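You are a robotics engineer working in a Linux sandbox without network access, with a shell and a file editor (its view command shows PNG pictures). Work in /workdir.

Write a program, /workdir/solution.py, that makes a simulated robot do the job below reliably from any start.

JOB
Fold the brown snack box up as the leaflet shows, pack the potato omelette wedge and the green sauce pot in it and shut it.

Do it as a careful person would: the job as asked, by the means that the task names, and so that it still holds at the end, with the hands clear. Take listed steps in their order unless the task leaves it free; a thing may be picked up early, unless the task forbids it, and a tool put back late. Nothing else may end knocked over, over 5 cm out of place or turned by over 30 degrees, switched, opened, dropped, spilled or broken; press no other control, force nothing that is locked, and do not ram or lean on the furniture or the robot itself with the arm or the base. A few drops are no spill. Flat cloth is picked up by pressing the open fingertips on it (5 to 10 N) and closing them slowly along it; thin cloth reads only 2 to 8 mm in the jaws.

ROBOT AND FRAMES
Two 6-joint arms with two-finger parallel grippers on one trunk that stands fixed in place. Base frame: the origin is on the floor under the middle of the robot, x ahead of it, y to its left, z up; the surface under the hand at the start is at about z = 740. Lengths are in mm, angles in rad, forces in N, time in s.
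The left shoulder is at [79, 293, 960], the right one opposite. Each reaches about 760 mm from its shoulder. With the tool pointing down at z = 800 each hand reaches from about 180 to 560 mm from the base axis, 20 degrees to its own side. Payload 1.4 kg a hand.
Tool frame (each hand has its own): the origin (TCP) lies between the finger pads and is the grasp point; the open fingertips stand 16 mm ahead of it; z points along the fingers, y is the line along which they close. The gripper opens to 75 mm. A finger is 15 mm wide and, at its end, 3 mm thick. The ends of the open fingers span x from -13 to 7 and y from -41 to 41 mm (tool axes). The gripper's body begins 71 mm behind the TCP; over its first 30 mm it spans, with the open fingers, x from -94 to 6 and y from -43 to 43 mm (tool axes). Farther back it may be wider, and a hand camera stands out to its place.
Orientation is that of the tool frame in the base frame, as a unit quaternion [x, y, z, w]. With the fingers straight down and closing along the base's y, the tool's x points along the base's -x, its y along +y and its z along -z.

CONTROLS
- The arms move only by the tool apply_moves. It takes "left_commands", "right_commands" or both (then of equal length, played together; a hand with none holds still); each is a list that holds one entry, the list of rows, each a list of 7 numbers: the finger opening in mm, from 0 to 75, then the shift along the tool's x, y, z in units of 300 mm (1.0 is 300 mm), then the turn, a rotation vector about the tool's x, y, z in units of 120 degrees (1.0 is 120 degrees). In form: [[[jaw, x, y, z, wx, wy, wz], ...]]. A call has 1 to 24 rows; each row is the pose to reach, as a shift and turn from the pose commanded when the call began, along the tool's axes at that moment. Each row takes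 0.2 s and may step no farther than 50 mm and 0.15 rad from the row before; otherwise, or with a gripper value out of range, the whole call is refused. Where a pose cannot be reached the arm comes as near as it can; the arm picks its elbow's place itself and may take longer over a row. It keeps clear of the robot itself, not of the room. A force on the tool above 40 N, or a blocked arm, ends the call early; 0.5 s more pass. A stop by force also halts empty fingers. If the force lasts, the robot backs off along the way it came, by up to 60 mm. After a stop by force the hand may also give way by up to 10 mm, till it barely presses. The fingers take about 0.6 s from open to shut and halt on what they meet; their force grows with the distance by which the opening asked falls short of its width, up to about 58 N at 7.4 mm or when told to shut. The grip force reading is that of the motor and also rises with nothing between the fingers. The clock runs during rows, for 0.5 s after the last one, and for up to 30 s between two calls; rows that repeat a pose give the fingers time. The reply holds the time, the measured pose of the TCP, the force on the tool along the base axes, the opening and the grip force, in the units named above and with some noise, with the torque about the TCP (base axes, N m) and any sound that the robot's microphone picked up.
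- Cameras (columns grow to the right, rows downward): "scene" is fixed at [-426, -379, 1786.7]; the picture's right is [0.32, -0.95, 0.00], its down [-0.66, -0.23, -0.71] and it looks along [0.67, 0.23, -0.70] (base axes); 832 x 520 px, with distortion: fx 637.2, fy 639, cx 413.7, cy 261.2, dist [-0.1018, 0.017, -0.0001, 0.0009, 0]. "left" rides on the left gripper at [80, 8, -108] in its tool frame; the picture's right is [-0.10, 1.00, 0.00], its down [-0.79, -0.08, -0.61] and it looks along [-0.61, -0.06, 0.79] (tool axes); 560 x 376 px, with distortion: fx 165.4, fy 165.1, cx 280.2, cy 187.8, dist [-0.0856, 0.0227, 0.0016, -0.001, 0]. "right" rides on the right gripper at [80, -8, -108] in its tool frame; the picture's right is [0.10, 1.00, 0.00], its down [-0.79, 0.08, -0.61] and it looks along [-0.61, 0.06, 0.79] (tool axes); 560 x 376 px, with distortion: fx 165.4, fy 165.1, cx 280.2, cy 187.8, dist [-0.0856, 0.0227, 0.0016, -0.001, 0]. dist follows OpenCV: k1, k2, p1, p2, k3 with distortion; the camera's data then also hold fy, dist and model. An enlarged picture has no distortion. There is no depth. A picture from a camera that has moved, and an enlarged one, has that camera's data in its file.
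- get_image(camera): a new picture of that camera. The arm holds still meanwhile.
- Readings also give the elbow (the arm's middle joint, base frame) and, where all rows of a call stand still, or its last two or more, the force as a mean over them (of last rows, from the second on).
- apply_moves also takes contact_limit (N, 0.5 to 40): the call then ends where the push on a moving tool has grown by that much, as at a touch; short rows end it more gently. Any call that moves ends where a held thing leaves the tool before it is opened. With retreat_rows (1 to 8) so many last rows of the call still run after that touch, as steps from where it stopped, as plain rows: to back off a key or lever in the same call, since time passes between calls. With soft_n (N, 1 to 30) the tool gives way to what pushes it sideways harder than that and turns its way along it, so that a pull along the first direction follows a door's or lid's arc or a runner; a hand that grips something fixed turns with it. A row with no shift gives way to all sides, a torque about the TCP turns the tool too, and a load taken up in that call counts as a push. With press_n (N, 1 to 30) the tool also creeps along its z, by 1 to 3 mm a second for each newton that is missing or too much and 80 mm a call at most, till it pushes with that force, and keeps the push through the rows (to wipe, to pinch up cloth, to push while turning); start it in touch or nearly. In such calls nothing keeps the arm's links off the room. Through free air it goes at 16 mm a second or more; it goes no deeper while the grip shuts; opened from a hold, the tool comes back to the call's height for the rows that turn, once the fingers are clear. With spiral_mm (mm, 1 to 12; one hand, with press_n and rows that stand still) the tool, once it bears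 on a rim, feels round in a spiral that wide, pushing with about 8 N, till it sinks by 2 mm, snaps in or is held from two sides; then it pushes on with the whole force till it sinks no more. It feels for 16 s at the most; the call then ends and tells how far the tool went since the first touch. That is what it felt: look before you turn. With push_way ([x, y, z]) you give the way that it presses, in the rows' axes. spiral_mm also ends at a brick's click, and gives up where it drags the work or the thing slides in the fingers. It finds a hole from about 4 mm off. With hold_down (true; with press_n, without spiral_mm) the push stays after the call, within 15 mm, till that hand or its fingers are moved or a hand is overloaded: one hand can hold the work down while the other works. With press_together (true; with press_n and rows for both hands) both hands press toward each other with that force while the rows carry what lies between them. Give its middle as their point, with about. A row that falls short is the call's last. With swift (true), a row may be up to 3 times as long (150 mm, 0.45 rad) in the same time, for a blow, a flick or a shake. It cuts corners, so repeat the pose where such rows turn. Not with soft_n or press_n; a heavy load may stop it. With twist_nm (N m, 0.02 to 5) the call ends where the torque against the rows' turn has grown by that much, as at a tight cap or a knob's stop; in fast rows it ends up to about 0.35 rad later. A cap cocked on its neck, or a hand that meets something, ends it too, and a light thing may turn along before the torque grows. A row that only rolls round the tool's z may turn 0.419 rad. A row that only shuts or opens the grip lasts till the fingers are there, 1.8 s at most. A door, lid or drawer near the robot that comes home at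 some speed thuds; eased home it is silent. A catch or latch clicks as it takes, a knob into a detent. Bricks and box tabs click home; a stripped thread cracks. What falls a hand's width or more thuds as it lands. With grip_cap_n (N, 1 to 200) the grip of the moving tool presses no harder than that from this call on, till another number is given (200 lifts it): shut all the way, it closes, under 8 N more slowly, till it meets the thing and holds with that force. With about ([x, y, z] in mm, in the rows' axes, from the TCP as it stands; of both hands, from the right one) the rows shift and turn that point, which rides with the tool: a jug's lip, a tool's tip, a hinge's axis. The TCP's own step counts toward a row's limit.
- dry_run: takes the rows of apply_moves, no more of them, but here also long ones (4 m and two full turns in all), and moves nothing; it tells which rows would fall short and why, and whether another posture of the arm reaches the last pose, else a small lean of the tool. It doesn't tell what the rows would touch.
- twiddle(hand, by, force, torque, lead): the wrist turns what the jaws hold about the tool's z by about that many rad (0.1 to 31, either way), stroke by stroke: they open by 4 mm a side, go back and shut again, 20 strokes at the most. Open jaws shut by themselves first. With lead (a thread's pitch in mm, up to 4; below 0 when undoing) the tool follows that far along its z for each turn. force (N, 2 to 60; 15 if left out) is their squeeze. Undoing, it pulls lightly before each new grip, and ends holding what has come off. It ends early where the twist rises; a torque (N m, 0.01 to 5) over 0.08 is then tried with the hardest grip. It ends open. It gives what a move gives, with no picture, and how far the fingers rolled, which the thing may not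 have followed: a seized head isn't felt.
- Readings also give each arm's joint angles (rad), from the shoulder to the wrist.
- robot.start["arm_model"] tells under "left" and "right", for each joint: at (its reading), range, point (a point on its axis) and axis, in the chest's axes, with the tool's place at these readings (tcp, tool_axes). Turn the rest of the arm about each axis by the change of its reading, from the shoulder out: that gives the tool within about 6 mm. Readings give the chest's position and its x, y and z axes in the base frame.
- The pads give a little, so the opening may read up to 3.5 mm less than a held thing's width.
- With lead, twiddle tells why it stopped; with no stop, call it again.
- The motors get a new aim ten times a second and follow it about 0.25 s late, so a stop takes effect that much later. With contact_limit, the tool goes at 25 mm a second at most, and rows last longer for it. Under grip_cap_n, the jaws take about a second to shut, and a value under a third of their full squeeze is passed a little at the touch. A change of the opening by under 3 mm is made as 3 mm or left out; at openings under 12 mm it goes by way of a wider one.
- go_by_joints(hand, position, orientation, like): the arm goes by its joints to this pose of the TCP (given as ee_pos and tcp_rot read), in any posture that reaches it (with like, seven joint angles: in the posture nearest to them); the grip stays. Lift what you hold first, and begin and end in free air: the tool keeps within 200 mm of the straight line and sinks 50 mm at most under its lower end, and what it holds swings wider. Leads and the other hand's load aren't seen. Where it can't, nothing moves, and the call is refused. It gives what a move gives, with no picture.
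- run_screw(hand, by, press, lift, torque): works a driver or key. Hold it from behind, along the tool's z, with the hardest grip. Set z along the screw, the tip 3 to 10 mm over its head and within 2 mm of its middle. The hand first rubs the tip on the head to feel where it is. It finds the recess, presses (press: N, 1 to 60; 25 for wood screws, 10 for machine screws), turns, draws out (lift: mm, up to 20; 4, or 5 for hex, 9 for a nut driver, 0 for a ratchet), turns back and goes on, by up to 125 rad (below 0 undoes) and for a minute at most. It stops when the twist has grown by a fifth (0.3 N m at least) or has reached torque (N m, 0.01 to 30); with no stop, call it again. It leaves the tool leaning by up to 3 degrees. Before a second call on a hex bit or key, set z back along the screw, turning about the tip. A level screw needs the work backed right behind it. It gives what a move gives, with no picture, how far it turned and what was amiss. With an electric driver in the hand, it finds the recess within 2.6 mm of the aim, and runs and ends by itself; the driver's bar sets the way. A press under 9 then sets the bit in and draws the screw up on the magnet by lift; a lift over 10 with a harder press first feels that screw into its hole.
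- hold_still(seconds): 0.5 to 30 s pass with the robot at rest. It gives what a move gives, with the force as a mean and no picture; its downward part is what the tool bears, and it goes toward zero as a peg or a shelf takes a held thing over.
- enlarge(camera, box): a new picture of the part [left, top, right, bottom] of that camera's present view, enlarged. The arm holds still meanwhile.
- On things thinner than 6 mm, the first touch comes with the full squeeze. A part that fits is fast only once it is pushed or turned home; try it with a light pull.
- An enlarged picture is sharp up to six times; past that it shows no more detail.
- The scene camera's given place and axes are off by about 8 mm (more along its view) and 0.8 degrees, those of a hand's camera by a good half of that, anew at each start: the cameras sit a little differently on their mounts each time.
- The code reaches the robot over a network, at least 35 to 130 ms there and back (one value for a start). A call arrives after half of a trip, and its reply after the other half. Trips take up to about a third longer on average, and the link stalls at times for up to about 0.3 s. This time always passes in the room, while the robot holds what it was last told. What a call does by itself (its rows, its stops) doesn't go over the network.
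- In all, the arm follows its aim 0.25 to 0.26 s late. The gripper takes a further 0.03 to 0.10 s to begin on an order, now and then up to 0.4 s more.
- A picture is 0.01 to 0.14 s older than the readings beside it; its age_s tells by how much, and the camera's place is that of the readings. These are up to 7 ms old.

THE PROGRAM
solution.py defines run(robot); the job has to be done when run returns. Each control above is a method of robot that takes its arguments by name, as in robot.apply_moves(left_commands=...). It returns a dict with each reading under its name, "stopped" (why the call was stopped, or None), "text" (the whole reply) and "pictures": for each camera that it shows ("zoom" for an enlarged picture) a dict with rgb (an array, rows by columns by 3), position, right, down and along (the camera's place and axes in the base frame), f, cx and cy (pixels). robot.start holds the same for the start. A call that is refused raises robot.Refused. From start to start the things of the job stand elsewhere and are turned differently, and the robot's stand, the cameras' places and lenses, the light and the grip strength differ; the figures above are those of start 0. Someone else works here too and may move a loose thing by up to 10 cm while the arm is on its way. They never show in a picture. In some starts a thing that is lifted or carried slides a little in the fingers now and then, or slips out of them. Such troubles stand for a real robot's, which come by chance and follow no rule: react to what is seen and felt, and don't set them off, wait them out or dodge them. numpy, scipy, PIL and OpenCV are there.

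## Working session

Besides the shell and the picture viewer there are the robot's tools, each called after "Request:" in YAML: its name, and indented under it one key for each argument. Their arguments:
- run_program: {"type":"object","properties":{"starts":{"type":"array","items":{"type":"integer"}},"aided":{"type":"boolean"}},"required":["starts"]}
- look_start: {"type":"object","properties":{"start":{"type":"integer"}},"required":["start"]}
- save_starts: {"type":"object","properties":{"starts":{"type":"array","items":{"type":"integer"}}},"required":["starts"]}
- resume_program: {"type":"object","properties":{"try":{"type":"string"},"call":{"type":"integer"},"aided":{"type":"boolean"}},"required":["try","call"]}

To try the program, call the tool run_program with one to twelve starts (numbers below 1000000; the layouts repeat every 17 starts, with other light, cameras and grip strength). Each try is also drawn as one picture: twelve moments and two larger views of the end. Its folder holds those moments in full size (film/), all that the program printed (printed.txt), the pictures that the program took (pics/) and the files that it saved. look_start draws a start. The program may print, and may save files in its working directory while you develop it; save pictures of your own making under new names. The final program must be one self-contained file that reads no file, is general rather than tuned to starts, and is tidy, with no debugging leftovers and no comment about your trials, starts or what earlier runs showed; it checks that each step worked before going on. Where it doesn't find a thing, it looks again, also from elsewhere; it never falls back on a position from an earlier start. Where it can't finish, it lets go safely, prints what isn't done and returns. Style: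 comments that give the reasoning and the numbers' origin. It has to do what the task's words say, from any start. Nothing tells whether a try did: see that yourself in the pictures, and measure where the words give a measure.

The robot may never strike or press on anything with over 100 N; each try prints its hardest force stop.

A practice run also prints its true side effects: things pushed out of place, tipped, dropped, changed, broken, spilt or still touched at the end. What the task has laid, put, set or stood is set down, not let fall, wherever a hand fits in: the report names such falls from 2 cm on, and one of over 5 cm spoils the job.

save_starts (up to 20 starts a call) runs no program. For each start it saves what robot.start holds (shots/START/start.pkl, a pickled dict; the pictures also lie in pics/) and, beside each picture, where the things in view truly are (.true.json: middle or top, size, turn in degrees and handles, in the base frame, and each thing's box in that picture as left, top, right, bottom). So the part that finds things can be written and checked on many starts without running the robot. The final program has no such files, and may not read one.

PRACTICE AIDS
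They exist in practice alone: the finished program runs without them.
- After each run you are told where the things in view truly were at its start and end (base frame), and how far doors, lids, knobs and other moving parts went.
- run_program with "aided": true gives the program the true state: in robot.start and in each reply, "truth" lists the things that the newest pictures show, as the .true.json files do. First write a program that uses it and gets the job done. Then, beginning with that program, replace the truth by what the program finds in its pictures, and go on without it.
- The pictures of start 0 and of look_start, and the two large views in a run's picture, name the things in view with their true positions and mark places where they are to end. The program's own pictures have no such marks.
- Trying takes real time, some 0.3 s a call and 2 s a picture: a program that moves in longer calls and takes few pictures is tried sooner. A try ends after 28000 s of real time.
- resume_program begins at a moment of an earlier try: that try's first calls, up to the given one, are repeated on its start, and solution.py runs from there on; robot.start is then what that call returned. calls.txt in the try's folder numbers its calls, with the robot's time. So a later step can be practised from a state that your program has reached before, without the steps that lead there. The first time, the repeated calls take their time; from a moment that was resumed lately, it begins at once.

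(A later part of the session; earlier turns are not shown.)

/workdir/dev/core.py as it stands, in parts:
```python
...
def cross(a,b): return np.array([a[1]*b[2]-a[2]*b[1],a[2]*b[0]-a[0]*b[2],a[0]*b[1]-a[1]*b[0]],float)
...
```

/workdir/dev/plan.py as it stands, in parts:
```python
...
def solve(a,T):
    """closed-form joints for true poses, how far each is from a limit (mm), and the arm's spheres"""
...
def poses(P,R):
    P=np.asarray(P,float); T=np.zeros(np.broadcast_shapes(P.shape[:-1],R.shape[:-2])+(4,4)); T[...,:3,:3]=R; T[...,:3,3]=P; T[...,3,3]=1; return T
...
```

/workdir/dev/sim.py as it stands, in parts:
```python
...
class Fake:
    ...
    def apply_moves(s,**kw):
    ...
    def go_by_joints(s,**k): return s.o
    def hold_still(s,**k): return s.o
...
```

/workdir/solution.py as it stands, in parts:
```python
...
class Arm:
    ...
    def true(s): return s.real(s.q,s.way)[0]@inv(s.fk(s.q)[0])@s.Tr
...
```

```bash
mkdir -p /workdir/src; cd /workdir/src; cat > a_geo.py <<'EOF'
"""Fold the flat snack box, pack the omelette wedge and the sauce pot, and shut the lid.

The box is a chain of rigid panels. One filter fits that model to the hand cameras' pictures and so
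follows the box's place, every crease's angle and the arms' own errors. Each step is chosen from the
angles last seen, so a step that did not work is done again. Lengths are in mm, forces in N, crease
angles in degrees. Poses are 4 x 4 matrices; a hand's pose is that of the middle of its fingertips.
"""
import math

import cv2
import numpy as np

HANDS = ('left', 'right')
TABLE = 740.0
UP = np.array([0, 0, 1.0])
rad = math.radians


class Setback(Exception):
    """A step cannot go on as planned; the hands withdraw and the job is looked at afresh."""


class Stuck(Exception):
    """The job cannot be finished."""


# ------------------------------------------------------------------ geometry

def sind(angle):
    return math.sin(rad(angle))


def cosd(angle):
    return math.cos(rad(angle))


def norm(v):
    return np.linalg.norm(v, axis=-1)


def unit(v):
    v = np.asarray(v, float)
    return v / (norm(v)[..., None] + 1e-12)


def rot(vector):
    return cv2.Rodrigues(np.array(vector, float))[0]


def turn(x=0, y=0, z=0):
    """The rotation whose vector is given in degrees."""
    return rot(np.radians([x, y, z]))


def rot_vector(R):
    w = np.array([R[2, 1] - R[1, 2], R[0, 2] - R[2, 0], R[1, 0] - R[0, 1]]) / 2
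    sine, cosine = norm(w), (np.trace(R) - 1) / 2
    if sine < 1e-4 and cosine < 0:
        return cv2.Rodrigues(R)[0][:, 0]
    return w * (math.atan2(sine, cosine) / sine if sine > 1e-9 else 1)


def nearest_rotation(columns):
    U, _, V = np.linalg.svd(np.array(columns, float).T)
    return U @ V


def axes(z, x):
    z = unit(z)
    x = unit(x - z * np.dot(x, z))
    return np.c_[x, np.cross(z, x), z]


def pose(place, R=np.eye(3)):
    """One pose, or an array of them where places or rotations are stacked."""
    place = np.asarray(place, float)
    T = np.zeros(np.broadcast_shapes(place.shape[:-1], R.shape[:-2]) + (4, 4))
    T[..., :3, :3], T[..., :3, 3], T[..., 3, 3] = R, place, 1
    return T


def on_table(x, y, yaw=0):
    return pose([x, y, TABLE], turn(z=yaw))


def flat(T):
    """The reverse of on_table."""
    return np.array([T[0, 3], T[1, 3], math.degrees(math.atan2(T[1, 0], T[0, 0]))])


def inv(T):
    return pose(-T[:3, :3].T @ T[:3, 3], T[:3, :3].T)


def apply(T, points):
    return np.asarray(points, float) @ np.swapaxes(T[..., :3, :3], -1, -2) + (
        T[:3, 3] if T.ndim == 2 else T[..., None, :3, 3])


def shift(T, by):
    T = T.copy()
    T[..., :3, 3] += by
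    return T


def about(point, vector):
    R = rot(vector)
    return pose(point - R @ np.asarray(point, float), R)


def between(A, B, part):
    R = A[:3, :3] @ rot(rot_vector(A[:3, :3].T @ B[:3, :3]) * part)
    return pose(A[:3, 3] + (B[:3, 3] - A[:3, 3]) * part, R)


def distance(A, B):
    """The shift (mm) and the turn (rad) between two poses."""
    return norm(A[:3, 3] - B[:3, 3]), norm(rot_vector(A[:3, :3].T @ B[:3, :3]))


# ------------------------------------------------------------------ the box and the things
# Box frame: origin under the middle of the floor, y toward the front wall, z up.
# The outlines are the die-cut's, measured on the flat blank.

CARD = 1.6


def mirrored(*half):
    return list(half) + [(-x, y) for x, y in half[::-1]]


def sided(sign, *corners):
    return [(sign * x, y) for x, y in corners][::sign]


# name: (parent, a point on the crease, direction away from the crease, outline anticlockwise)
WALL = (81, -59.6), (142.6, -59.6), (142.6, 59.6), (81, 59.6)
EAR = (82.5, 59.6), (141.2, 59.6), (141.2, 99.5), (131.5, 118.8), (82.5, 118.8)
PANELS = {
    'floor': (None, None, None, mirrored((81, -62), (81, 62))),
    'wall+': ('floor', (81, 0), (1, 0), sided(1, *WALL)),
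    'wall-': ('floor', (-81, 0), (-1, 0), sided(-1, *WALL)),
    'ear+': ('wall+', (0, 59.6), (0, 1), sided(1, *EAR)),
    'ear-': ('wall-', (0, 59.6), (0, 1), sided(-1, *EAR)),
    'front': ('floor', (0, 62), (0, 1), mirrored((82, 62), (82, 124))),
    'top': ('front', (0, 124), (0, 1), mirrored((78.7, 124), (78.7, 129))),
    'inner': ('top', (0, 129), (0, 1), mirrored((78.5, 129), (75.5, 188.2))),
    'back': ('floor', (0, -62), (0, -1), mirrored((80.6, -124), (80.6, -62))),
    'lid': ('back', (0, -124), (0, -1), mirrored((77.2, -241), (77.2, -124))),
    'flap': ('lid', (0, -241), (0, -1), mirrored((61.4, -294.6), (73.1, -241))),
}
NAMES = list(PANELS)
CREASES = NAMES[1:]
OUTLINES = {name: np.array(panel[3], float) for name, panel in PANELS.items()}

# Footprints in each thing's own frame. The pot is 54 across its lid; the wedge is a sector of
# radius 75 and 38 degrees whose origin is its centre of weight, 47 from the point.
HEIGHT = {'pot': 25, 'wedge': 24}
FOOTPRINT = {
    'pot': np.array([(27 * cosd(a), 27 * sind(a), 0) for a in range(0, 360, 20)]),
    'wedge': np.array([(-47, 0, 0)] + [(75 * cosd(a) - 47, 75 * sind(a), 0) for a in (-19, -9, 0, 9, 19)]),
}


def panel_frames(angles):
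    """For each panel, the pose that takes it from the flat blank to its folded place."""
    frames = {'floor': np.eye(4)}
    for name in CREASES:
        parent, point, (dx, dy), _ = PANELS[name]
        frames[name] = frames[parent] @ about([*point, CARD / 2], np.array([dy, -dx, 0]) * rad(angles.get(name, 0)))
    return frames


def panel_corners(angles):
    frames = panel_frames(angles)
    return [apply(frames[name], np.c_[xy, np.full(len(xy), CARD / 2)]) for name, xy in OUTLINES.items()]


def panel_distance(name, frame, points):
    local = apply(inv(frame), points)
    beside = np.maximum(np.maximum(OUTLINES[name].min(0) - local[..., :2], local[..., :2] - OUTLINES[name].max(0)), 0)
    return np.sqrt((beside ** 2).sum(-1) + (local[..., 2] - CARD / 2) ** 2) - CARD / 2


def crease_frame(name):
    """A frame on the middle of a crease of the flat blank, x across the panel; and the panel's width."""
    _, point, across, _ = PANELS[name]
    middle = OUTLINES[name].mean(0)
    origin = middle + np.dot(point - middle, across) * np.array(across)
    return pose([*origin, 0], axes(UP, [*across, 0])), ((OUTLINES[name] - origin) @ across).max()

EOF
cat > b_arm.py <<'EOF'

# ------------------------------------------------------------------ the arms

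JOINTS = [0, 1, 3, 4, 5, 6]  # the third of the seven readings is a joint that this arm lacks
TIP = pose([0, 0, 16])  # the fingertips from the TCP
CAMERA = pose([80, 0, -124])  # the hand camera from the fingertips
# The joints' servos: stiffness (N m per rad) and the lead that overcomes their friction (rad).
STIFFNESS = np.array([80, 80, 80, 10, 10, 10])
FRICTION = np.array([5, 11, 11, 7, 4, 5]) / 1000
# What the motor readings miss, as the hand cameras show it: bending (rad per N m), and play that
# is taken up against the last motion and by the arm's weight (rad).
BENDING = np.array([0, .52, .42, 6, 1.1, 0]) / 1000
PLAY = np.array([2.6, .74, .15, .43, 1, 1]) / 1000
SAG = np.array([0, 2.2, 0, 2.8, 3.8, 0]) / 1000
LINK_KG = np.array([1.47, .98, .47, .35, .6])
# The spread of the errors that are new at each start: joint zeros, the camera's mount (shift, turn)
# and the arm's foot (shift, tilt).
ERROR_SPREAD = np.array([.01, .01, .01, .03, .03, .05] + [4] * 3 + [.005] * 3 + [8, 4, 2.5, .004, .004, 1e-4])


class Arm:
    """Kinematics of one arm, its estimated errors, and what it was last told."""

    def __init__(self, name, start):
        model, chest = start['arm_model'][name], np.array([0, 0, 960])
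        self.name, self.side = name, 1 if name == 'left' else -1
        self.q0 = np.array(model['at'])[JOINTS]
        self.points = np.array(model['point'])[JOINTS] + chest
        self.axes = unit(np.array(model['axis'])[JOINTS])
        self.low, self.high = np.array(model['range'])[JOINTS].T
        self.tips0 = pose(model['tcp'] + chest, nearest_rotation(model['tool_axes'])) @ TIP
        self.errors = np.zeros(len(ERROR_SPREAD))
        self.way = np.zeros(6)  # which way each joint last turned, -1 to 1
        self.read(start)
        self.jaw = self.opening
        self.restart()

    def read(self, reply):
        x, y, z, w = unit(reply[self.name + '_tcp_rot'])
        vector = unit([x, y, z]) * 2 * math.atan2(norm([x, y, z]), w)
        self.reading = pose(reply[self.name + '_ee_pos'], rot(vector)) @ TIP
        self.q = np.array(reply[self.name + '_joint angles'])[JOINTS]
        self.opening = reply[self.name + '_opening']

    def restart(self):
        """Go on from where the arm is."""
        self.command, self.q_aim, self.aim = self.reading, self.q.copy(), self.tips()
        self.push, self.anchored = np.zeros(3), False

    def nominal(self, q):
        """The fingertips' pose and the joints' points and axes, as the robot reckons them."""
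        R, t, points, axes_now = np.eye(3), np.zeros(3), np.empty((6, 3)), np.empty((6, 3))
        for i in range(6):
            points[i], axes_now[i] = R @ self.points[i] + t, R @ self.axes[i]
            R = R @ rot(self.axes[i] * (q[i] - self.q0[i]))
            t = points[i] - R @ self.points[i]
        return pose(t, R) @ self.tips0, points, axes_now

    def slack(self, q, way):
        """How far the links have turned beyond the motors."""
        T, P, A = self.nominal(q)
        centres = np.array([*(P[1:4] + P[2:5]) / 2, P[5], apply(T, [-35, 0, -106])])
        load = np.zeros(6)
        for i in range(1, 6):
            lever = LINK_KG[i - 1:] @ (centres[i - 1:] - P[i])
            load[i] = .00981 * (lever[0] * A[i, 1] - lever[1] * A[i, 0])
        return BENDING * load + SAG * np.tanh(load / .15) - PLAY * way

    def foot(self, errors):
        # The stand gives under the arm: on average 2 mm down and 0.015 rad of tilt.
        return pose(errors[12:15] - 2 * UP) @ about(self.points[0], errors[15:] + [0, -.015, 0])

    def real(self, q, errors=None, slack=None):
        """As nominal, but where things truly are."""
        errors = self.errors if errors is None else errors
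        T, P, A = self.nominal(q + errors[:6] + (self.slack(q, self.way) if slack is None else slack))
        T[:3, 3] -= 1.65 * (unit(P[2] - P[1]) + unit(P[3] - P[2]))  # both long links are that much short
        foot = self.foot(errors)
        return foot @ T, apply(foot, P), A @ foot[:3, :3].T

    def tips(self):
        """Where the fingertips are now."""
        return self.real(self.q)[0] @ inv(self.nominal(self.q)[0]) @ self.reading

    def joints_near(self, T, q):
        """Damped Newton steps from q to the joints for the true pose T; and the miss (1 rad as 200 mm)."""
        for _ in range(20):
            now, P, A = self.real(q)
            miss = np.r_[T[:3, 3] - now[:3, 3], 200 * rot_vector(T[:3, :3] @ now[:3, :3].T)]
            if norm(miss) < .05:
                break
            J = np.c_[np.cross(A, now[:3, 3] - P), 200 * A].T
            step = np.linalg.solve(J.T @ J + 25 * np.eye(6), J.T @ miss)
            q = np.clip(q + step * min(1, .5 / (abs(step).max() + 1e-9)), self.low, self.high)
        return q, norm(miss)

    def command_for(self, q, push):
        """The pose to ask for so that the soft joints come to q and the fingertips push as given."""
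        T, P, A = self.nominal(q)
        torque = np.cross(A, T[:3, 3] - P) @ push / 1000
        return self.nominal(q + self.way * FRICTION + torque / STIFFNESS)[0]

    def posture(self, T):
        """In closed form, for any array of poses: the joints, the reach to spare (mm), and points on the links.

        The lengths are those of the robot's arm model: upper arm, forearm and the wrist's offsets.
        """
        foot, shoulder, upper, fore = self.foot(self.errors), np.array([*self.points[0][:2], 960]), 262.3, 250.6
        T = inv(foot) @ T
        x, z = T[..., :3, 0], T[..., :3, 2]
        wrist = T[..., :3, 3] - 44 * x - 182.3 * z
        out = unit((wrist - shoulder) * [1, 1, 0])
        pitch = np.arctan2((z * out).sum(-1), z[..., 2]) % (2 * np.pi)
        swing = np.arcsin(np.clip((z * np.cross(UP, out)).sum(-1), -1, 1))
        link = np.cos(pitch)[..., None] * out - np.sin(pitch)[..., None] * UP
        roll = np.arctan2((x * np.cross(z, link)).sum(-1), (x * link).sum(-1))
        far = ((wrist - shoulder) * out).sum(-1) - 20 - 74 * np.sin(pitch)
        high = wrist[..., 2] - shoulder[2] - 74 * np.cos(pitch)
        span = np.hypot(far, high)
        bend = np.arccos(np.clip((span ** 2 - upper ** 2 - fore ** 2) / (2 * upper * fore), -1, 1))
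        lift = np.arctan2(far, high) - np.arctan2(fore * np.sin(bend), upper + fore * np.cos(bend))
        q = np.stack([-self.side * np.arctan2(out[..., 1], out[..., 0]), lift, bend + .24, pitch - lift - bend - .24,
                      np.pi / 2 + self.side * swing, -self.side * roll], -1) - self.errors[:6]
        spare = np.minimum(upper + fore - 6 - span, (np.minimum(q - self.low, self.high - q).min(-1) - .05) * 200)
        root = shoulder + 20 * out
        elbow = root + upper * (out * np.sin(lift)[..., None] + UP * np.cos(lift)[..., None])
        end = root + out * far[..., None] + UP * high[..., None]
        links = [wrist + 55 * link, wrist + 80 * link, end, end + 30 * link]
        links += [elbow + (end - elbow) * t for t in (0, .2, .4, .6, .8)]
        return q, spare, apply(foot, np.stack(links, -2))


class Rig:
    """Moves the arms along true poses."""

    def __init__(self, robot):
        self.robot, self.heard = robot, ''
        self.arms = [Arm(name, robot.start) for name in HANDS]

    def other(self, arm):
        return self.arms[arm is self.arms[0]]

    def take(self, reply):
        self.heard += ' '.join(line for line in reply['text'].split('\n') if 'heard' in line)
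        for arm in self.arms:
            arm.read(reply)

    def wait(self, seconds):
        self.take(self.robot.hold_still(seconds=seconds))

    def anchor(self, arm):
        """Rows count from the commanded pose, which is not reported; go_by_joints sets it to a known one."""
        T = arm.command @ inv(TIP)
        vector = rot_vector(T[:3, :3])
        quaternion = [*(unit(vector) * math.sin(norm(vector) / 2)).tolist(), math.cos(norm(vector) / 2)]
        try:
            self.take(self.robot.go_by_joints(hand=arm.name, position=T[:3, 3].tolist(), orientation=quaternion,
                                              like=np.insert(arm.q, 2, 0).tolist()))
        except self.robot.Refused:
            return
        arm.anchored = True

    def go(self, arm, path, **options):
        self.go_together({arm: path}, **options)

    def go_together(self, paths, step=20, twist=.1, hold=1, **options):
        """Follow paths of equal length. A waypoint is a pose, or (pose, jaw) or (pose, jaw, push).

        A row takes 0.2 s, so step (mm) and twist (rad) set the speed; hold repeats the last row.
        """
        rows = {arm: [] for arm in paths}
        for waypoints in zip(*paths.values()):
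            waypoints = [w if isinstance(w, tuple) else (w,) for w in waypoints]
            longest = np.max([distance(arm.aim, w[0]) for arm, w in zip(paths, waypoints)], 0)
            count = max(1, math.ceil((longest / [step, twist]).max() - .01))
            for arm, w in zip(paths, waypoints):
                jaw = w[1] if len(w) > 1 else arm.jaw
                push = w[2] if len(w) > 2 else np.zeros(3)
                for part in np.arange(1, count + 1) / count:
                    q, miss = arm.joints_near(between(arm.aim, w[0], part), arm.q_aim)
                    if miss > 25:
                        self.abort(paths, f'the {arm.name} hand cannot reach its way')
                    arm.way, arm.q_aim = np.clip(arm.way + (q - arm.q_aim) / .002, -1, 1), q
                    command = arm.command_for(q, arm.push + (push - arm.push) * part)
                    rows[arm].append((command, arm.jaw + (jaw - arm.jaw) * part))
                arm.aim, arm.jaw, arm.push = w[0], jaw, push
        self.play(rows, hold, options)

    def play(self, rows, hold, options):
        """Cut the rows to the robot's limits (50 mm and 0.15 rad a row, 24 rows a call) and send them."""
        short, last = {arm: [] for arm in rows}, {arm: arm.command for arm in rows}
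        for row in zip(*rows.values()):
            longest = np.max([distance(last[arm] @ inv(TIP), T @ inv(TIP)) for arm, (T, _) in zip(rows, row)], 0)
            count = max(1, math.ceil((longest / [46, .14]).max()))
            for arm, (T, jaw) in zip(rows, row):
                short[arm] += [(between(last[arm], T, (i + 1) / count), jaw) for i in range(count)]
                last[arm] = T
        for own in short.values():
            own += own[-1:] * hold
        size = math.ceil(len(own) / math.ceil(len(own) / 24))
        for first in range(0, len(own), size):
            commands = {}
            for arm in rows:
                moves = [(TIP @ inv(arm.command) @ T @ inv(TIP), jaw) for T, jaw in short[arm][first:first + size]]
                commands[arm.name + '_commands'] = [[
                    np.r_[np.clip(jaw, 0, 75), D[:3, 3] / 300, rot_vector(D[:3, :3]) / rad(120)].tolist()
                    for D, jaw in moves]]
                arm.command = short[arm][first:first + size][-1][0]
            reply = self.robot.apply_moves(**commands, **options)
            self.take(reply)
            if reply['stopped'] or 'out of reach' in reply['text']:
                self.abort(rows, f"a move fell short ({reply['stopped'] or 'out of reach'})")

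    def abort(self, arms, why):
        for arm in arms:
            arm.restart()
        raise Setback(why)

EOF
```

```text
(no output)
```

```bash
cd /workdir/src; cat > c_room.py <<'EOF'

# ------------------------------------------------------------------ keeping clear

def fine_hand():
    """The gripper as spheres: x, y, z, radius, and the share of the opening that moves each along y."""
    spheres = []
    # A finger tapers: for each depth behind its tip, its thickness, its far side in x and a count.
    for z, thick, side, count in ((-2, 2.4, -6, 3), (-8, 3.2, -11, 3), (-15, 4.2, -18, 3), (-23, 5.6, -25, 4),
                                  (-32, 7.5, -33, 4), (-43, 11.5, -43, 4), (-56, 17, -58, 4), (-74, 23, -92, 5)):
        spheres += [(x, s * thick / 2, z, thick / 2, s / 2) for s in (1, -1)
                    for x in np.linspace(side + thick / 2, 6 - thick / 2, count)]
    spheres += [(x, y, -97, 14, 0) for x in (-82, -44, -6) for y in (-32, 0, 32)]  # rail
    spheres += [(-44, 0, z, 31, 0) for z in (-125, -155, -190)]  # motor
    spheres += [(x, 0, -138, 7, 0) for x in (5, 25, 45, 65)] + [(90, 0, -136, 26, 0)]  # camera on its stalk
    return np.array(spheres)


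FINE = fine_hand()
FINGERS = FINE[:, 4] != 0
COARSE = np.array([(x, s * y, z, r, s / 2) for s in (1, -1)
                   for x, y, z, r in ((0, 1, -4, 7), (-6, 2, -20, 13), (-15, 4, -38, 21), (-26, 8, -58, 30))]
                  + [(x, y, -88, 25, 0) for x in (-72, -16) for y in (-22, 22)]
                  + [(-44, 0, z, 33, 0) for z in (-125, -155, -190)] + [(45, 0, -138, 15, 0), (90, 0, -136, 26, 0)])
ARM_RADII = np.r_[COARSE[:, 3], 32, 32, [36] * 7]
# The robot refuses to bring its two gripper motors within 145 mm or its wrists within 150 mm.
SHY_RADII = np.r_[COARSE[:12, 3], 62, 62, 62, COARSE[15:, 3], 48, 48, 68, 40, [36] * 5]


def hand_points(model, T, jaw):
    jaw = np.broadcast_to(jaw, T.shape[:-2])
    return apply(T, model[:, :3] + np.multiply.outer(jaw, model[:, 4])[..., None] * [0, 1, 0])


def arm_points(arm, T, jaw):
    return np.concatenate([hand_points(COARSE, T, jaw), arm.posture(T)[2]], -2)


def between_arms(X, Y):
    """The room between two arms, given as arm_points."""
    squares = (X * X).sum(-1)[..., :, None] + (Y * Y).sum(-1)[..., None, :] - 2 * X @ np.swapaxes(Y, -1, -2)
    return (np.sqrt(np.maximum(squares, 0)) - SHY_RADII[:, None] - SHY_RADII).min((-1, -2)) - 12


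def solid_distance(excess):
    """Distance from a solid, given how far points lie beyond each of its square faces."""
    return norm(np.maximum(excess, 0)) + np.minimum(excess.max(-1), 0)


def footprint_distance(name, place, points):
    corners = apply(place, FOOTPRINT[name])[:, :2]
    outward = unit((np.roll(corners, -1, 0) - corners)[:, ::-1] * [1, -1])
    return (points[..., :2] @ outward.T - (corners * outward).sum(1)).max(-1)


def box_room(T, jaw, angles, touch=()):
    """The room between hand poses in the box frame and the table or the panels that stand up.

    The fingers may meet the panels named in touch, and their ends may meet whatever lies flat.
    """
    X, radii = hand_points(FINE, T, jaw), FINE[:, 3]
    room = (X[..., 2] - radii)[..., FINE[:, 2] < -20].min(-1) + 2
    for name, frame in panel_frames(angles).items():
        if frame[2, 2] < .97 or abs(frame[2, 3]) > 30:
            use = ~FINGERS if name in touch else slice(None)
            room = np.minimum(room, (panel_distance(name, frame, X[..., use, :]) - radii[use]).min(-1) - 1)
    return room


def merit(room):
    """Room is welcome up to 15 mm, and a lack of it weighs heavily."""
    return np.minimum(room, 15) + .02 * np.minimum(room, 60) + 4 * np.minimum(room, 0)


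class Strokes:
    """Alternative paths (choice, step) for one hand in the box frame, with the creases' angles at each step."""

    def __init__(self, T, jaw, states, touch=(), cost=0, tags=None):
        jaw, cost = np.broadcast_to(jaw, T.shape[1]), np.broadcast_to(cost, len(T))
        keep, room = np.arange(len(T)), np.full(len(T), 99.0)
        for step, angles in enumerate(states):
            room = np.minimum(room, box_room(T[keep, step], jaw[step], angles, touch))
            good = room >= min(-6, room.max())
            keep, room = keep[good], room[good]
        self.T, self.jaw, self.room, self.cost = T[keep], jaw, room, cost[keep]
        self.tags = [None if tags is None else tags[i] for i in keep]


class Planner(Rig):
    """Knows where things stand, and finds ways and strokes that keep clear of them."""

    def __init__(self, robot):
        super().__init__(robot)
        self.box = None
        self.angles = dict.fromkeys(CREASES, 0.0)
        self.things = {}  # name: pose of its underside
        self.leaflet = None  # pose of the middle of its lower edge, y toward its back
        self.edge = None  # the table's near edge: inward normal and offset

    def leaflet_distance(self, points):
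        """The leaflet is an A3 sheet that leans at 63 degrees on a prop 193 deep."""
        if self.leaflet is None:
            return np.full(points.shape[:-1], 999.0)
        x, y, z = np.moveaxis(apply(inv(self.leaflet), points), -1, 0)
        profile = np.maximum(np.maximum(.452 * z - .892 * y, .976 * (y - 193) + .217 * z), z - 265)
        return solid_distance(np.stack([profile, abs(x) - 210], -1))

    def inside_edge(self, points):
        return points[..., :2] @ self.edge[0] - self.edge[1]

    def room(self, arm, T, jaw, ignore=()):
        """For each pose, the room left by the robot itself, the leaflet and the loose things."""
        X = arm_points(arm, T, jaw)
        # The beam that carries the arms, and the post on it.
        stand = np.minimum(solid_distance(abs(X - [5, 0, 880]) - [105, 440, 25]), norm(X[..., :2]) - 60)
        room = (np.minimum(stand, self.leaflet_distance(X) - 4) - ARM_RADII).min(-1) - 6
        # The robot refuses to bring fingers, gripper and wrist nearer to its trunk than this.
        P = apply(T, [[0, 0, -16], [-44, 0, -90], [-44, 0, -182]])
        room = np.minimum(room, (P[..., 0] - [206, 246, 240] + np.maximum(P[..., 2] - 950, 0)).min(-1))
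        for name, place in self.things.items():
            near = (norm(T[..., :3, 3] - place[:3, 3]) < 220) & (T[..., 2, 3] < TABLE + 80)
            if name not in ignore and near.any():
                P = hand_points(FINE, T[near], np.broadcast_to(jaw, near.shape)[near])
                beyond = np.stack([footprint_distance(name, place, P), P[..., 2] - place[2, 3] - HEIGHT[name]], -1)
                room[near] = np.minimum(room[near], (solid_distance(beyond) - FINE[:, 3]).min(-1) - 3)
        return room

    def rate(self, arm, strokes, box, ignore=(), count=250):
        """The best choices among strokes for the box at that pose: their indices, room and merit."""
        T = box @ strokes.T
        q, spare, _ = arm.posture(T)
        flips = abs(np.diff(q, axis=1)).max((1, 2), initial=0) > 2.5
        room = np.where(flips, -99, np.minimum(strokes.room, spare.min(1)))
        order = np.argsort(strokes.cost - merit(room))[:3 * count]
        T, room = T[order], room[order]
        room = np.minimum(room, self.room(arm, T, strokes.jaw, ignore).min(1))
        # Fingertips that come down to the table's height need the table under them.
        tips = hand_points(COARSE[[0, 4]], T, strokes.jaw)
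        room = np.minimum(room, np.where(tips[..., 2] < TABLE + 16, self.inside_edge(tips) - 8, 99).min((1, 2)))
        score = merit(room) - strokes.cost[order]
        best = np.argsort(-score)[:count]
        return order[best], room[best], score[best]

    def plan(self, arm, box, lead, *others):
        """Choose from lead for this arm and from each (strokes, steps of lead meanwhile) for the other arm.

        Returns the merit, the least room, and the chosen indices.
        """
        index, room, score = self.rate(arm, lead, box, count=40)
        X, chosen, mate = arm_points(arm, box @ lead.T[index], lead.jaw), [index], self.other(arm)
        for strokes, meanwhile in others:
            if room.max() < -25:
                return -999, room.max(), None
            own, own_room, own_score = self.rate(mate, strokes, box, count=600 // strokes.T.shape[1])
            Y = arm_points(mate, box @ strokes.T[own, 1:], strokes.jaw[1:])
            gap = np.array([between_arms(x[meanwhile, None, None], Y).min((0, 2)) for x in X])
            total = own_score + .5 * np.minimum(gap, 25) + 4 * np.minimum(gap, 0)
            pick = total.argmax(1)
            score = score + total.max(1)
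            room = np.minimum(room, np.minimum(own_room[pick], gap[np.arange(len(pick)), pick]))
            chosen.append(own[pick])
        best = score.argmax()
        return score[best], room[best], [c[best] for c in chosen]

    def choose(self, arm, strokes, what):
        """The best of the strokes for one arm while the other stays where it is."""
        index, room, score = self.rate(arm, strokes, self.box)
        gap = self.from_other(arm, self.box @ strokes.T[index], strokes.jaw).min(1)
        best = np.argmax(score + .5 * np.minimum(gap, 25) + 4 * np.minimum(gap, 0))
        if min(room[best], gap[best]) < -8:
            raise Setback(f'there is no room to {what}')
        return index[best]

    def from_other(self, arm, T, jaw):
        mate = self.other(arm)
        return between_arms(arm_points(arm, T, jaw), arm_points(mate, mate.aim, mate.jaw))

    def free_room(self, arm, T, jaw):
        """For each pose, the room left by everything, with nothing to be touched."""
        room = np.minimum(self.room(arm, T, jaw), self.from_other(arm, T, jaw))
        if self.box is not None:
            room = np.minimum(room, box_room(inv(self.box) @ T, jaw, self.angles))
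        return room

    def home(self, arm):
        """High and to its own side, with the fingertips above the leaflet's top (z = 1005)."""
        return pose([300, arm.side * 270, 1030], axes([.15, 0, -1], [-1, 0, 0]))

    def go_home(self, arm):
        if distance(arm.aim, self.home(arm))[0] > 1:
            self.travel(arm, self.home(arm))

    def way(self, arm, goal, jaw):
        """A way by the joints to the goal, straight if that is clear, else over and around; and its room."""
        def over(T, z, back=0):
            return shift(T, [*(arm.points[0] - T[:3, 3])[:2] * back, max(z - T[2, 3], 0)])

        home, best = self.home(arm), None
        detours = [[]] + [[over(arm.aim, *v), over(goal, *v)] for v in ((860,), (930,), (900, .18), (980, .18), (1030,))]
        detours += [[home]] + [[over(arm.aim, *v), home, over(goal, *v)] for v in ((900,), (950, .18), (1030,))]
        for detour in detours:
            corners = np.clip(arm.posture(np.array([arm.aim, *detour, goal]))[0], arm.low + .03, arm.high - .03)
            corners[:, 2] = np.maximum(corners[:, 2], .5)  # keeps the elbow off its straight, singular pose
            path = []
            for q0, q1 in zip(corners, corners[1:]):
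                count = math.ceil(abs((q1 - q0) * [1.6, 1.6, 1.2, 1, 1, 1]).max() / .12 + 1e-6)
                path += [arm.real(q0 + (q1 - q0) * (i + 1) / count, slack=0)[0] for i in range(count)]
            path = np.array(path[:-1] + [goal])
            dip = min(arm.aim[2, 3], goal[2, 3]) - path[:, 2, 3].min()
            room = min(self.free_room(arm, path, max(jaw, arm.jaw)).min(), 25 - dip)
            if best is None or room > best[1] + 3:
                best = path, room
            if room > 12:
                break
        return best

    def travel(self, arm, goal, jaw=None, pace=1):
        jaw = arm.jaw if jaw is None else jaw
        path, room = self.way(arm, goal, jaw)
        if room < min(-6, self.free_room(arm, arm.aim[None], arm.jaw)[0]):
            raise Setback(f'the {arm.name} hand has no clear way')
        if not arm.anchored:
            self.anchor(arm)
        self.go(arm, [(T, jaw) for T in path], step=60 * pace, twist=.2 * pace, hold=0)

EOF
cat > x_data.py <<'EOF'
import pickle
def truth(o): return {t['name'].replace('brown snack box ','').replace('brown snack ',''):t for t in o.get('truth',[])}
def run(robot):
    g=Planner(robot); D=[]; T=truth(robot.start)
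    def snap(kind,a,box=None):
        o=robot.enlarge(camera=a.name,box=box) if box else robot.get_image(camera=a.name); p=next(iter(o['pictures'].values())); T.update(truth(o))
        p=dict(p,rgb=cv2.imencode('.png',p['rgb'])[1]); D.append((kind,a.name,a.q.copy(),a.way.copy(),a.reading.copy(),a.opening,p))
    for a in g.arms: g.anchor(a)
    g.go_together({a:[shift(a.aim,UP*max(1040-a.aim[2,3],0))] for a in g.arms},step=40)
    for a in sorted(g.arms,key=lambda a:-a.side*a.aim[1,3]): g.travel(a,g.home(a),75)
    for a in g.arms:
        snap('home',a); snap('tips',a,[190,130,370,250])
        g.travel(a,pose([380,a.side*130,1050],axes([.7,0,-1],[-1,0,0]))); g.wait(.5); snap('far',a)
        g.travel(a,pose([330,a.side*60,1040],axes([.1,0,-1],[-1,0,0]))); g.wait(.5); snap('mid',a); g.go_home(a)
    b=T['box']; g.box=on_table(*b['centre'][:2],b['yaw']-180)
    t=T['leaflet']; L=on_table(*t['centre'][:2],t['yaw'])
    if apply(inv(L),g.box[:3,3])[1]>0: L=L@pose([0,0,0],turn(z=180))
    g.leaflet=L@pose([0,-96.5,0]); rng=np.random.default_rng(0)
    for a in g.arms:
        n=1500; P=apply(g.box,rng.uniform([-150,-170,85],[150,170,170],(n,3)))
        R=np.array([turn(*rng.uniform(-42,42,2))@axes(-UP,[cosd(t),sind(t),0]) for t in rng.uniform(0,360,n)]); C=pose(P,R)
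        q,spare,_=a.posture(C); eye=apply(C,CAMERA[None,:3,3])[:,0]; hit=eye+R[:,:,2]*((TABLE-eye[:,2])/R[:,2,2])[:,None]
        ok=(spare>20)&(g.free_room(a,C,0)>35)&(norm(apply(inv(g.box),hit)-[0,0,0])<130); C,q=C[ok],q[ok]*[2,1,1,1.5,1.5,1]; print(a.name,ok.sum())
        pick=[int(np.argmax(norm(q-q.mean(0))))]
        while len(pick)<10: pick.append(int(np.argmax(norm(q[:,None]-q[pick]).min(1))))
        while pick:
            i=min(pick,key=lambda i:abs(q[i]-a.q*[2,1,1,1.5,1.5,1]).max()); pick.remove(i)
            try: g.travel(a,C[i],0)
            except Setback as e: print(e); continue
            snap('cal',a)
        g.go_home(a)
    st={k:v for k,v in robot.start.items() if k!='pictures'}
    pickle.dump((st,T,D),open('data.pkl','wb'))
EOF
cat > mk.sh <<'EOF'
#!/bin/bash
cat "$@" > ../solution.py
EOF
chmod +x mk.sh; ./mk.sh a_geo.py b_arm.py c_room.py x_data.py
cat > sim.py <<'EOF'
# kinematic stand-in for the robot: checks that the code runs
import sys,json,time,pickle
exec(open('../solution.py').read())
from scipy.spatial.transform import Rotation
class Fake:
    def __init__(s,k):
        s.start=pickle.load(open(f'../shots/{k}/start.pkl','rb')); T={}
        for c in('scene','left','right'):
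            for t in json.load(open(f'../shots/{k}/pics/000_{c}.true.json'))['things']: T[t['name']]=t
        s.start['truth']=list(T.values()); s.o=dict(s.start,text=''); s.a={h:Arm(h,s.start) for h in HANDS}; s.n=0; s.t=0
    def apply_moves(s,**kw):
        s.n+=1; s.o=dict(s.o,stopped=None,text=''); s.t+=.6+.2*len(kw.get('left_commands',kw.get('right_commands'))[0])
        for h in HANDS:
            if h+'_commands' in kw:
                r=kw[h+'_commands'][0][-1]; a=s.a[h]; T=pose(s.o[h+'_ee_pos'],Rotation.from_quat(s.o[h+'_tcp_rot']).as_matrix())@pose(np.array(r[1:4])*300,rot(np.array(r[4:])*rad(120)))
                s.o[h+'_ee_pos']=T[:3,3].tolist(); s.o[h+'_tcp_rot']=Rotation.from_matrix(T[:3,:3]).as_quat().tolist(); s.o[h+'_opening']=r[0]
                s.o[h+'_joint angles']=np.insert(a.posture(a.foot(a.errors)@T@TIP)[0],2,0).tolist()
        return s.o
    class Refused(Exception): pass
    def go_by_joints(s,**k): return s.o
    def hold_still(s,seconds): s.t+=seconds; return s.o
    def get_image(s,**k): return s.o
    enlarge=get_image
if __name__=='__main__':
  for k in sys.argv[1:]:
    t=time.time(); r=Fake(int(k)); run(r); print(k,'calls',r.n,'sim',round(r.t),'cpu',round(time.time()-t))
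EOF
python sim.py 0 12 16 1
```

```text
Traceback (most recent call last):
  File "/workdir/src/sim.py", line 26, in <module>
    t=time.time(); r=Fake(int(k)); run(r); print(k,'calls',r.n,'sim',round(r.t),'cpu',round(time.time()-t))
                                   ~~~^^^
  File "<string>", line 642, in run
  File "<string>", line 373, in go_together
  File "<string>", line 408, in abort
Setback: the left hand cannot reach its way
```

```bash
cd /workdir/src; cat > t.py <<'EOF'
from sim import *
for k in range(17):
    r=Fake(k); g=Planner(r)
    for a in g.arms:
        q,m=a.joints_near(shift(a.aim,UP*max(1040-a.aim[2,3],0)),a.q); print(k,a.name,a.aim[:3,3].round(),a.q.round(2),q.round(2),round(m,1),abs(a.posture(a.aim)[0]-a.q).max().round(3))
EOF
python t.py
```

```text
0 left [349. 178. 934.] [0.35 0.33 1.55 1.25 1.57 0.35] [0.35 0.42 0.98 1.54 1.57 0.34] 66.2 0.005
0 right [ 306. -124.  987.] [0.54 0.27 1.42 1.45 1.56 0.54] [0.54 0.34 1.1  1.54 1.56 0.53] 52.9 0.007
1 left [346. 492. 935.] [-0.52  0.44  1.4   1.3   1.58 -0.52] [-0.52  0.62  0.6   1.54  1.58 -0.52] 121.5 0.006
1 right [ 342. -192.  935.] [0.31 0.28 1.61 1.24 1.56 0.32] [0.31 0.36 1.07 1.54 1.56 0.31] 54.3 0.007
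2 left [275. 439. 956.] [-0.49  0.09  1.75  1.29  1.58 -0.48] [-0.48  0.14  1.35  1.54  1.58 -0.48] 34.0 0.005
2 right [ 333. -208.  934.] [0.28 0.23 1.68 1.23 1.56 0.28] [0.28 0.29 1.16 1.54 1.56 0.28] 46.7 0.005
3 left [334. 510. 930.] [-0.58  0.43  1.43  1.27  1.58 -0.58] [-0.58  0.6   0.65  1.54  1.58 -0.57] 113.6 0.007
3 right [ 303. -133.  957.] [0.52 0.23 1.58 1.32 1.56 0.52] [0.52 0.3  1.14 1.54 1.56 0.52] 48.9 0.008
4 left [321.  77. 934.] [0.63 0.42 1.42 1.29 1.56 0.62] [0.63 0.58 0.68 1.54 1.56 0.62] 108.4 0.007
4 right [ 314. -235.  934.] [0.21 0.14 1.79 1.21 1.57 0.21] [0.21 0.18 1.3  1.54 1.56 0.21] 35.8 0.004
5 left [280. 438. 932.] [-0.48  0.12  1.82  1.2   1.58 -0.47] [-0.47  0.16  1.33  1.54  1.58 -0.47] 36.6 0.006
5 right [ 329. -211.  934.] [0.27 0.22 1.7  1.23 1.56 0.27] [0.27 0.28 1.18 1.54 1.57 0.27] 46.3 0.005
6 left [281. 432. 932.] [-0.46  0.12  1.83  1.2   1.58 -0.45] [-0.46  0.16  1.33  1.54  1.58 -0.45] 37.3 0.004
6 right [ 292. -156. 1003.] [0.48 0.16 1.48 1.48 1.56 0.47] [0.47 0.21 1.27 1.54 1.56 0.47] 37.1 0.007
7 left [281. 432. 958.] [-0.46  0.11  1.73  1.31  1.58 -0.46] [-0.45  0.16  1.33  1.54  1.58 -0.45] 38.7 0.005
7 right [ 236. -489.  993.] [-0.7   0.08  1.62  1.44  1.58 -0.7 ] [-0.7   0.12  1.37  1.54  1.58 -0.7 ] 32.8 0.006
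8 left [330. 515. 935.] [-0.6   0.43  1.41  1.29  1.58 -0.59] [-0.59  0.59  0.67  1.54  1.58 -0.59] 108.4 0.004
8 right [ 306. -122.  934.] [0.55 0.28 1.61 1.25 1.56 0.54] [0.55 0.36 1.06 1.54 1.56 0.54] 61.3 0.007
9 left [278. 439. 933.] [-0.48  0.11  1.83  1.2   1.58 -0.48] [-0.48  0.16  1.34  1.54  1.58 -0.47] 36.2 0.004
9 right [ 322. -222.  965.] [0.24 0.18 1.62 1.34 1.56 0.24] [0.24 0.23 1.24 1.54 1.56 0.24] 40.9 0.005
10 left [263. 456. 966.] [-0.56  0.09  1.71  1.34  1.58 -0.56] [-0.55  0.14  1.35  1.54  1.58 -0.55] 37.3 0.005
10 right [ 356. -163.  935.] [0.38 0.37 1.49 1.27 1.56 0.38] [0.38 0.49 0.86 1.54 1.56 0.37] 80.5 0.007
11 left [266.  50. 933.] [0.78 0.32 1.56 1.25 1.56 0.78] [0.78 0.41 0.99 1.54 1.56 0.77] 65.6 0.005
11 right [ 297. -255.  983.] [0.15 0.06 1.69 1.39 1.56 0.15] [0.15 0.1  1.4  1.54 1.56 0.15] 31.9 0.006
12 left [359. 468. 935.] [-0.45  0.43  1.4   1.29  1.58 -0.45] [-0.45  0.6   0.64  1.54  1.58 -0.44] 114.7 0.005
12 right [ 329. -212.  934.] [0.27 0.22 1.7  1.22 1.56 0.27] [0.27 0.27 1.19 1.54 1.56 0.27] 44.5 0.005
13 left [258. 460. 987.] [-0.58  0.08  1.64  1.42  1.58 -0.58] [-0.58  0.12  1.37  1.54  1.58 -0.58] 33.6 0.005
13 right [ 351. -173.  935.] [0.36 0.34 1.53 1.26 1.56 0.36] [0.36 0.44 0.94 1.54 1.56 0.35] 71.0 0.007
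14 left [341. 500. 934.] [-0.55  0.43  1.41  1.29  1.58 -0.54] [-0.54  0.6   0.65  1.54  1.58 -0.54] 111.5 0.005
14 right [ 298. -144.  978.] [0.5  0.2  1.54 1.4  1.56 0.5 ] [0.5  0.26 1.21 1.54 1.56 0.5 ] 42.1 0.003
15 left [323. 520. 935.] [-0.62  0.42  1.43  1.29  1.57 -0.62] [-0.62  0.57  0.7   1.54  1.57 -0.62] 104.6 0.007
15 right [ 302. -132.  986.] [0.52 0.25 1.45 1.44 1.56 0.52] [0.52 0.31 1.14 1.54 1.56 0.52] 50.5 0.007
16 left [248. 476. 980.] [-0.64  0.08  1.67  1.39  1.58 -0.64] [-0.64  0.13  1.37  1.54  1.58 -0.64] 33.4 0.005
16 right [ 342. -502.  934.] [-0.55  0.44  1.4   1.29  1.58 -0.55] [-0.55  0.62  0.6   1.54  1.58 -0.54] 120.7 0.006
```

```bash
cd /workdir/src; cat > t.py <<'EOF'
from sim import *
r=Fake(16); g=Planner(r); a=g.arms[0]
for q in([0,0,1.5,1.4],[0,-.1,1.6,1.4],[0,-.2,1.6,1.45],[0,-.1,1.5,1.45],[.5,0,1.4,1.45],[.6,.1,1.2,1.45],[.5,0,1.3,1.2],[.7,.15,1.2,1.48]):
    T=a.real(np.r_[q,1.57,q[0]*0])[0]; print(q,T[:3,3].round(),round(math.degrees(math.acos(-T[2,2]))),apply(T,CAMERA[:3,3]).round(),g.room(a,T[None],75).round())
EOF
python t.py
```

```text
[0, 0, 1.5, 1.4] [ 334.  300. 1040.] 14 [ 226.  300. 1141.] [208.]
[0, -0.1, 1.6, 1.4] [ 308.  300. 1038.] 14 [ 200.  300. 1139.] [202.]
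[0, -0.2, 1.6, 1.45] [ 286.  300. 1059.] 17 [ 173.  300. 1154.] [199.]
[0, -0.1, 1.5, 1.45] [ 312.  300. 1063.] 17 [ 199.  300. 1159.] [202.]
[0.5, 0, 1.4, 1.45] [ 304.  166. 1064.] 17 [ 205.  219. 1160.] [188.]
[0.6, 0.1, 1.2, 1.45] [ 322.  119. 1089.] 22 [ 222.  187. 1174.] [177.]
[0.5, 0, 1.3, 1.2] [ 369.  129. 1113.] 37 [ 248.  196. 1164.] [188.]
[0.7, 0.15, 1.2, 1.48] [ 302.   94. 1073.] 18 [ 214.  167. 1166.] [163.]
```

```bash
cd /workdir/src; python - <<'EOF'
s=open('c_room.py').read()
s=s.replace('''    def home(self, arm):
        """High and to its own side, with the fingertips above the leaflet's top (z = 1005)."""
        return pose([300, arm.side * 270, 1030], axes([.15, 0, -1], [-1, 0, 0]))
''','''    def raised(self, arm, inward=0, lift=-.1, elbow=1.55, wrist=1.45):
        """A pose given by its joints that has the fingertips above the leaflet's top (z = 1005)."""
        return arm.real(np.array([inward, lift, elbow, wrist, np.pi / 2, 0]), slack=0)[0]
''').replace("self.home(arm)","self.raised(arm)").replace("if distance(arm.aim, self.raised(arm))[0] > 1:","if distance(arm.aim, self.raised(arm))[0] > 15:")
open('c_room.py','w').write(s)
s=open('x_data.py').read()
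s=s.replace('''    for a in g.arms: g.anchor(a)
    g.go_together({a:[shift(a.aim,UP*max(1040-a.aim[2,3],0))] for a in g.arms},step=40)
    for a in sorted(g.arms,key=lambda a:-a.side*a.aim[1,3]): g.travel(a,g.home(a),75)
''','''    for a in sorted(g.arms,key=lambda a:-a.side*a.aim[1,3]): g.travel(a,g.raised(a,a.q[0]),75); g.go_home(a)
''').replace("pose([380,a.side*130,1050],axes([.7,0,-1],[-1,0,0]))","g.raised(a,.45,0,1.3,1.2)").replace("pose([330,a.side*60,1040],axes([.1,0,-1],[-1,0,0]))","g.raised(a,.75,.1,1.3,1.48)")
open('x_data.py','w').write(s)
EOF
./mk.sh a_geo.py b_arm.py c_room.py x_data.py; python sim.py 0 12 16 1 2 7 15 11
```

```text
left 102
right 130
0 calls 34 sim 109 cpu 1
left 44
right 118
12 calls 33 sim 94 cpu 1
left 81
right 126
16 calls 34 sim 104 cpu 1
left 68
right 146
1 calls 35 sim 99 cpu 1Traceback (most recent call last):
  File "/workdir/src/sim.py", line 26, in <module>
    t=time.time(); r=Fake(int(k)); run(r); print(k,'calls',r.n,'sim',round(r.t),'cpu',round(time.time()-t))
                                   ~~~^^^
  File "<string>", line 647, in run
KeyError: 'leaflet'
```

```bash
cd /workdir/src; python - <<'EOF'
s=open('x_data.py').read()
s=s.replace("t=T['leaflet'];","t=T.get('leaflet',{'centre':[950,-100],'yaw':90});")
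open('x_data.py','w').write(s)
EOF
./mk.sh a_geo.py b_arm.py c_room.py x_data.py; python sim.py 2 7 15 11
```

```text
left 40
right 152
2 calls 35 sim 102 cpu 1
left 33
right 208
7 calls 35 sim 104 cpu 1
left 88
right 153
15 calls 36 sim 106 cpu 1
left 50
right 172
11 calls 34 sim 92 cpu 1
```

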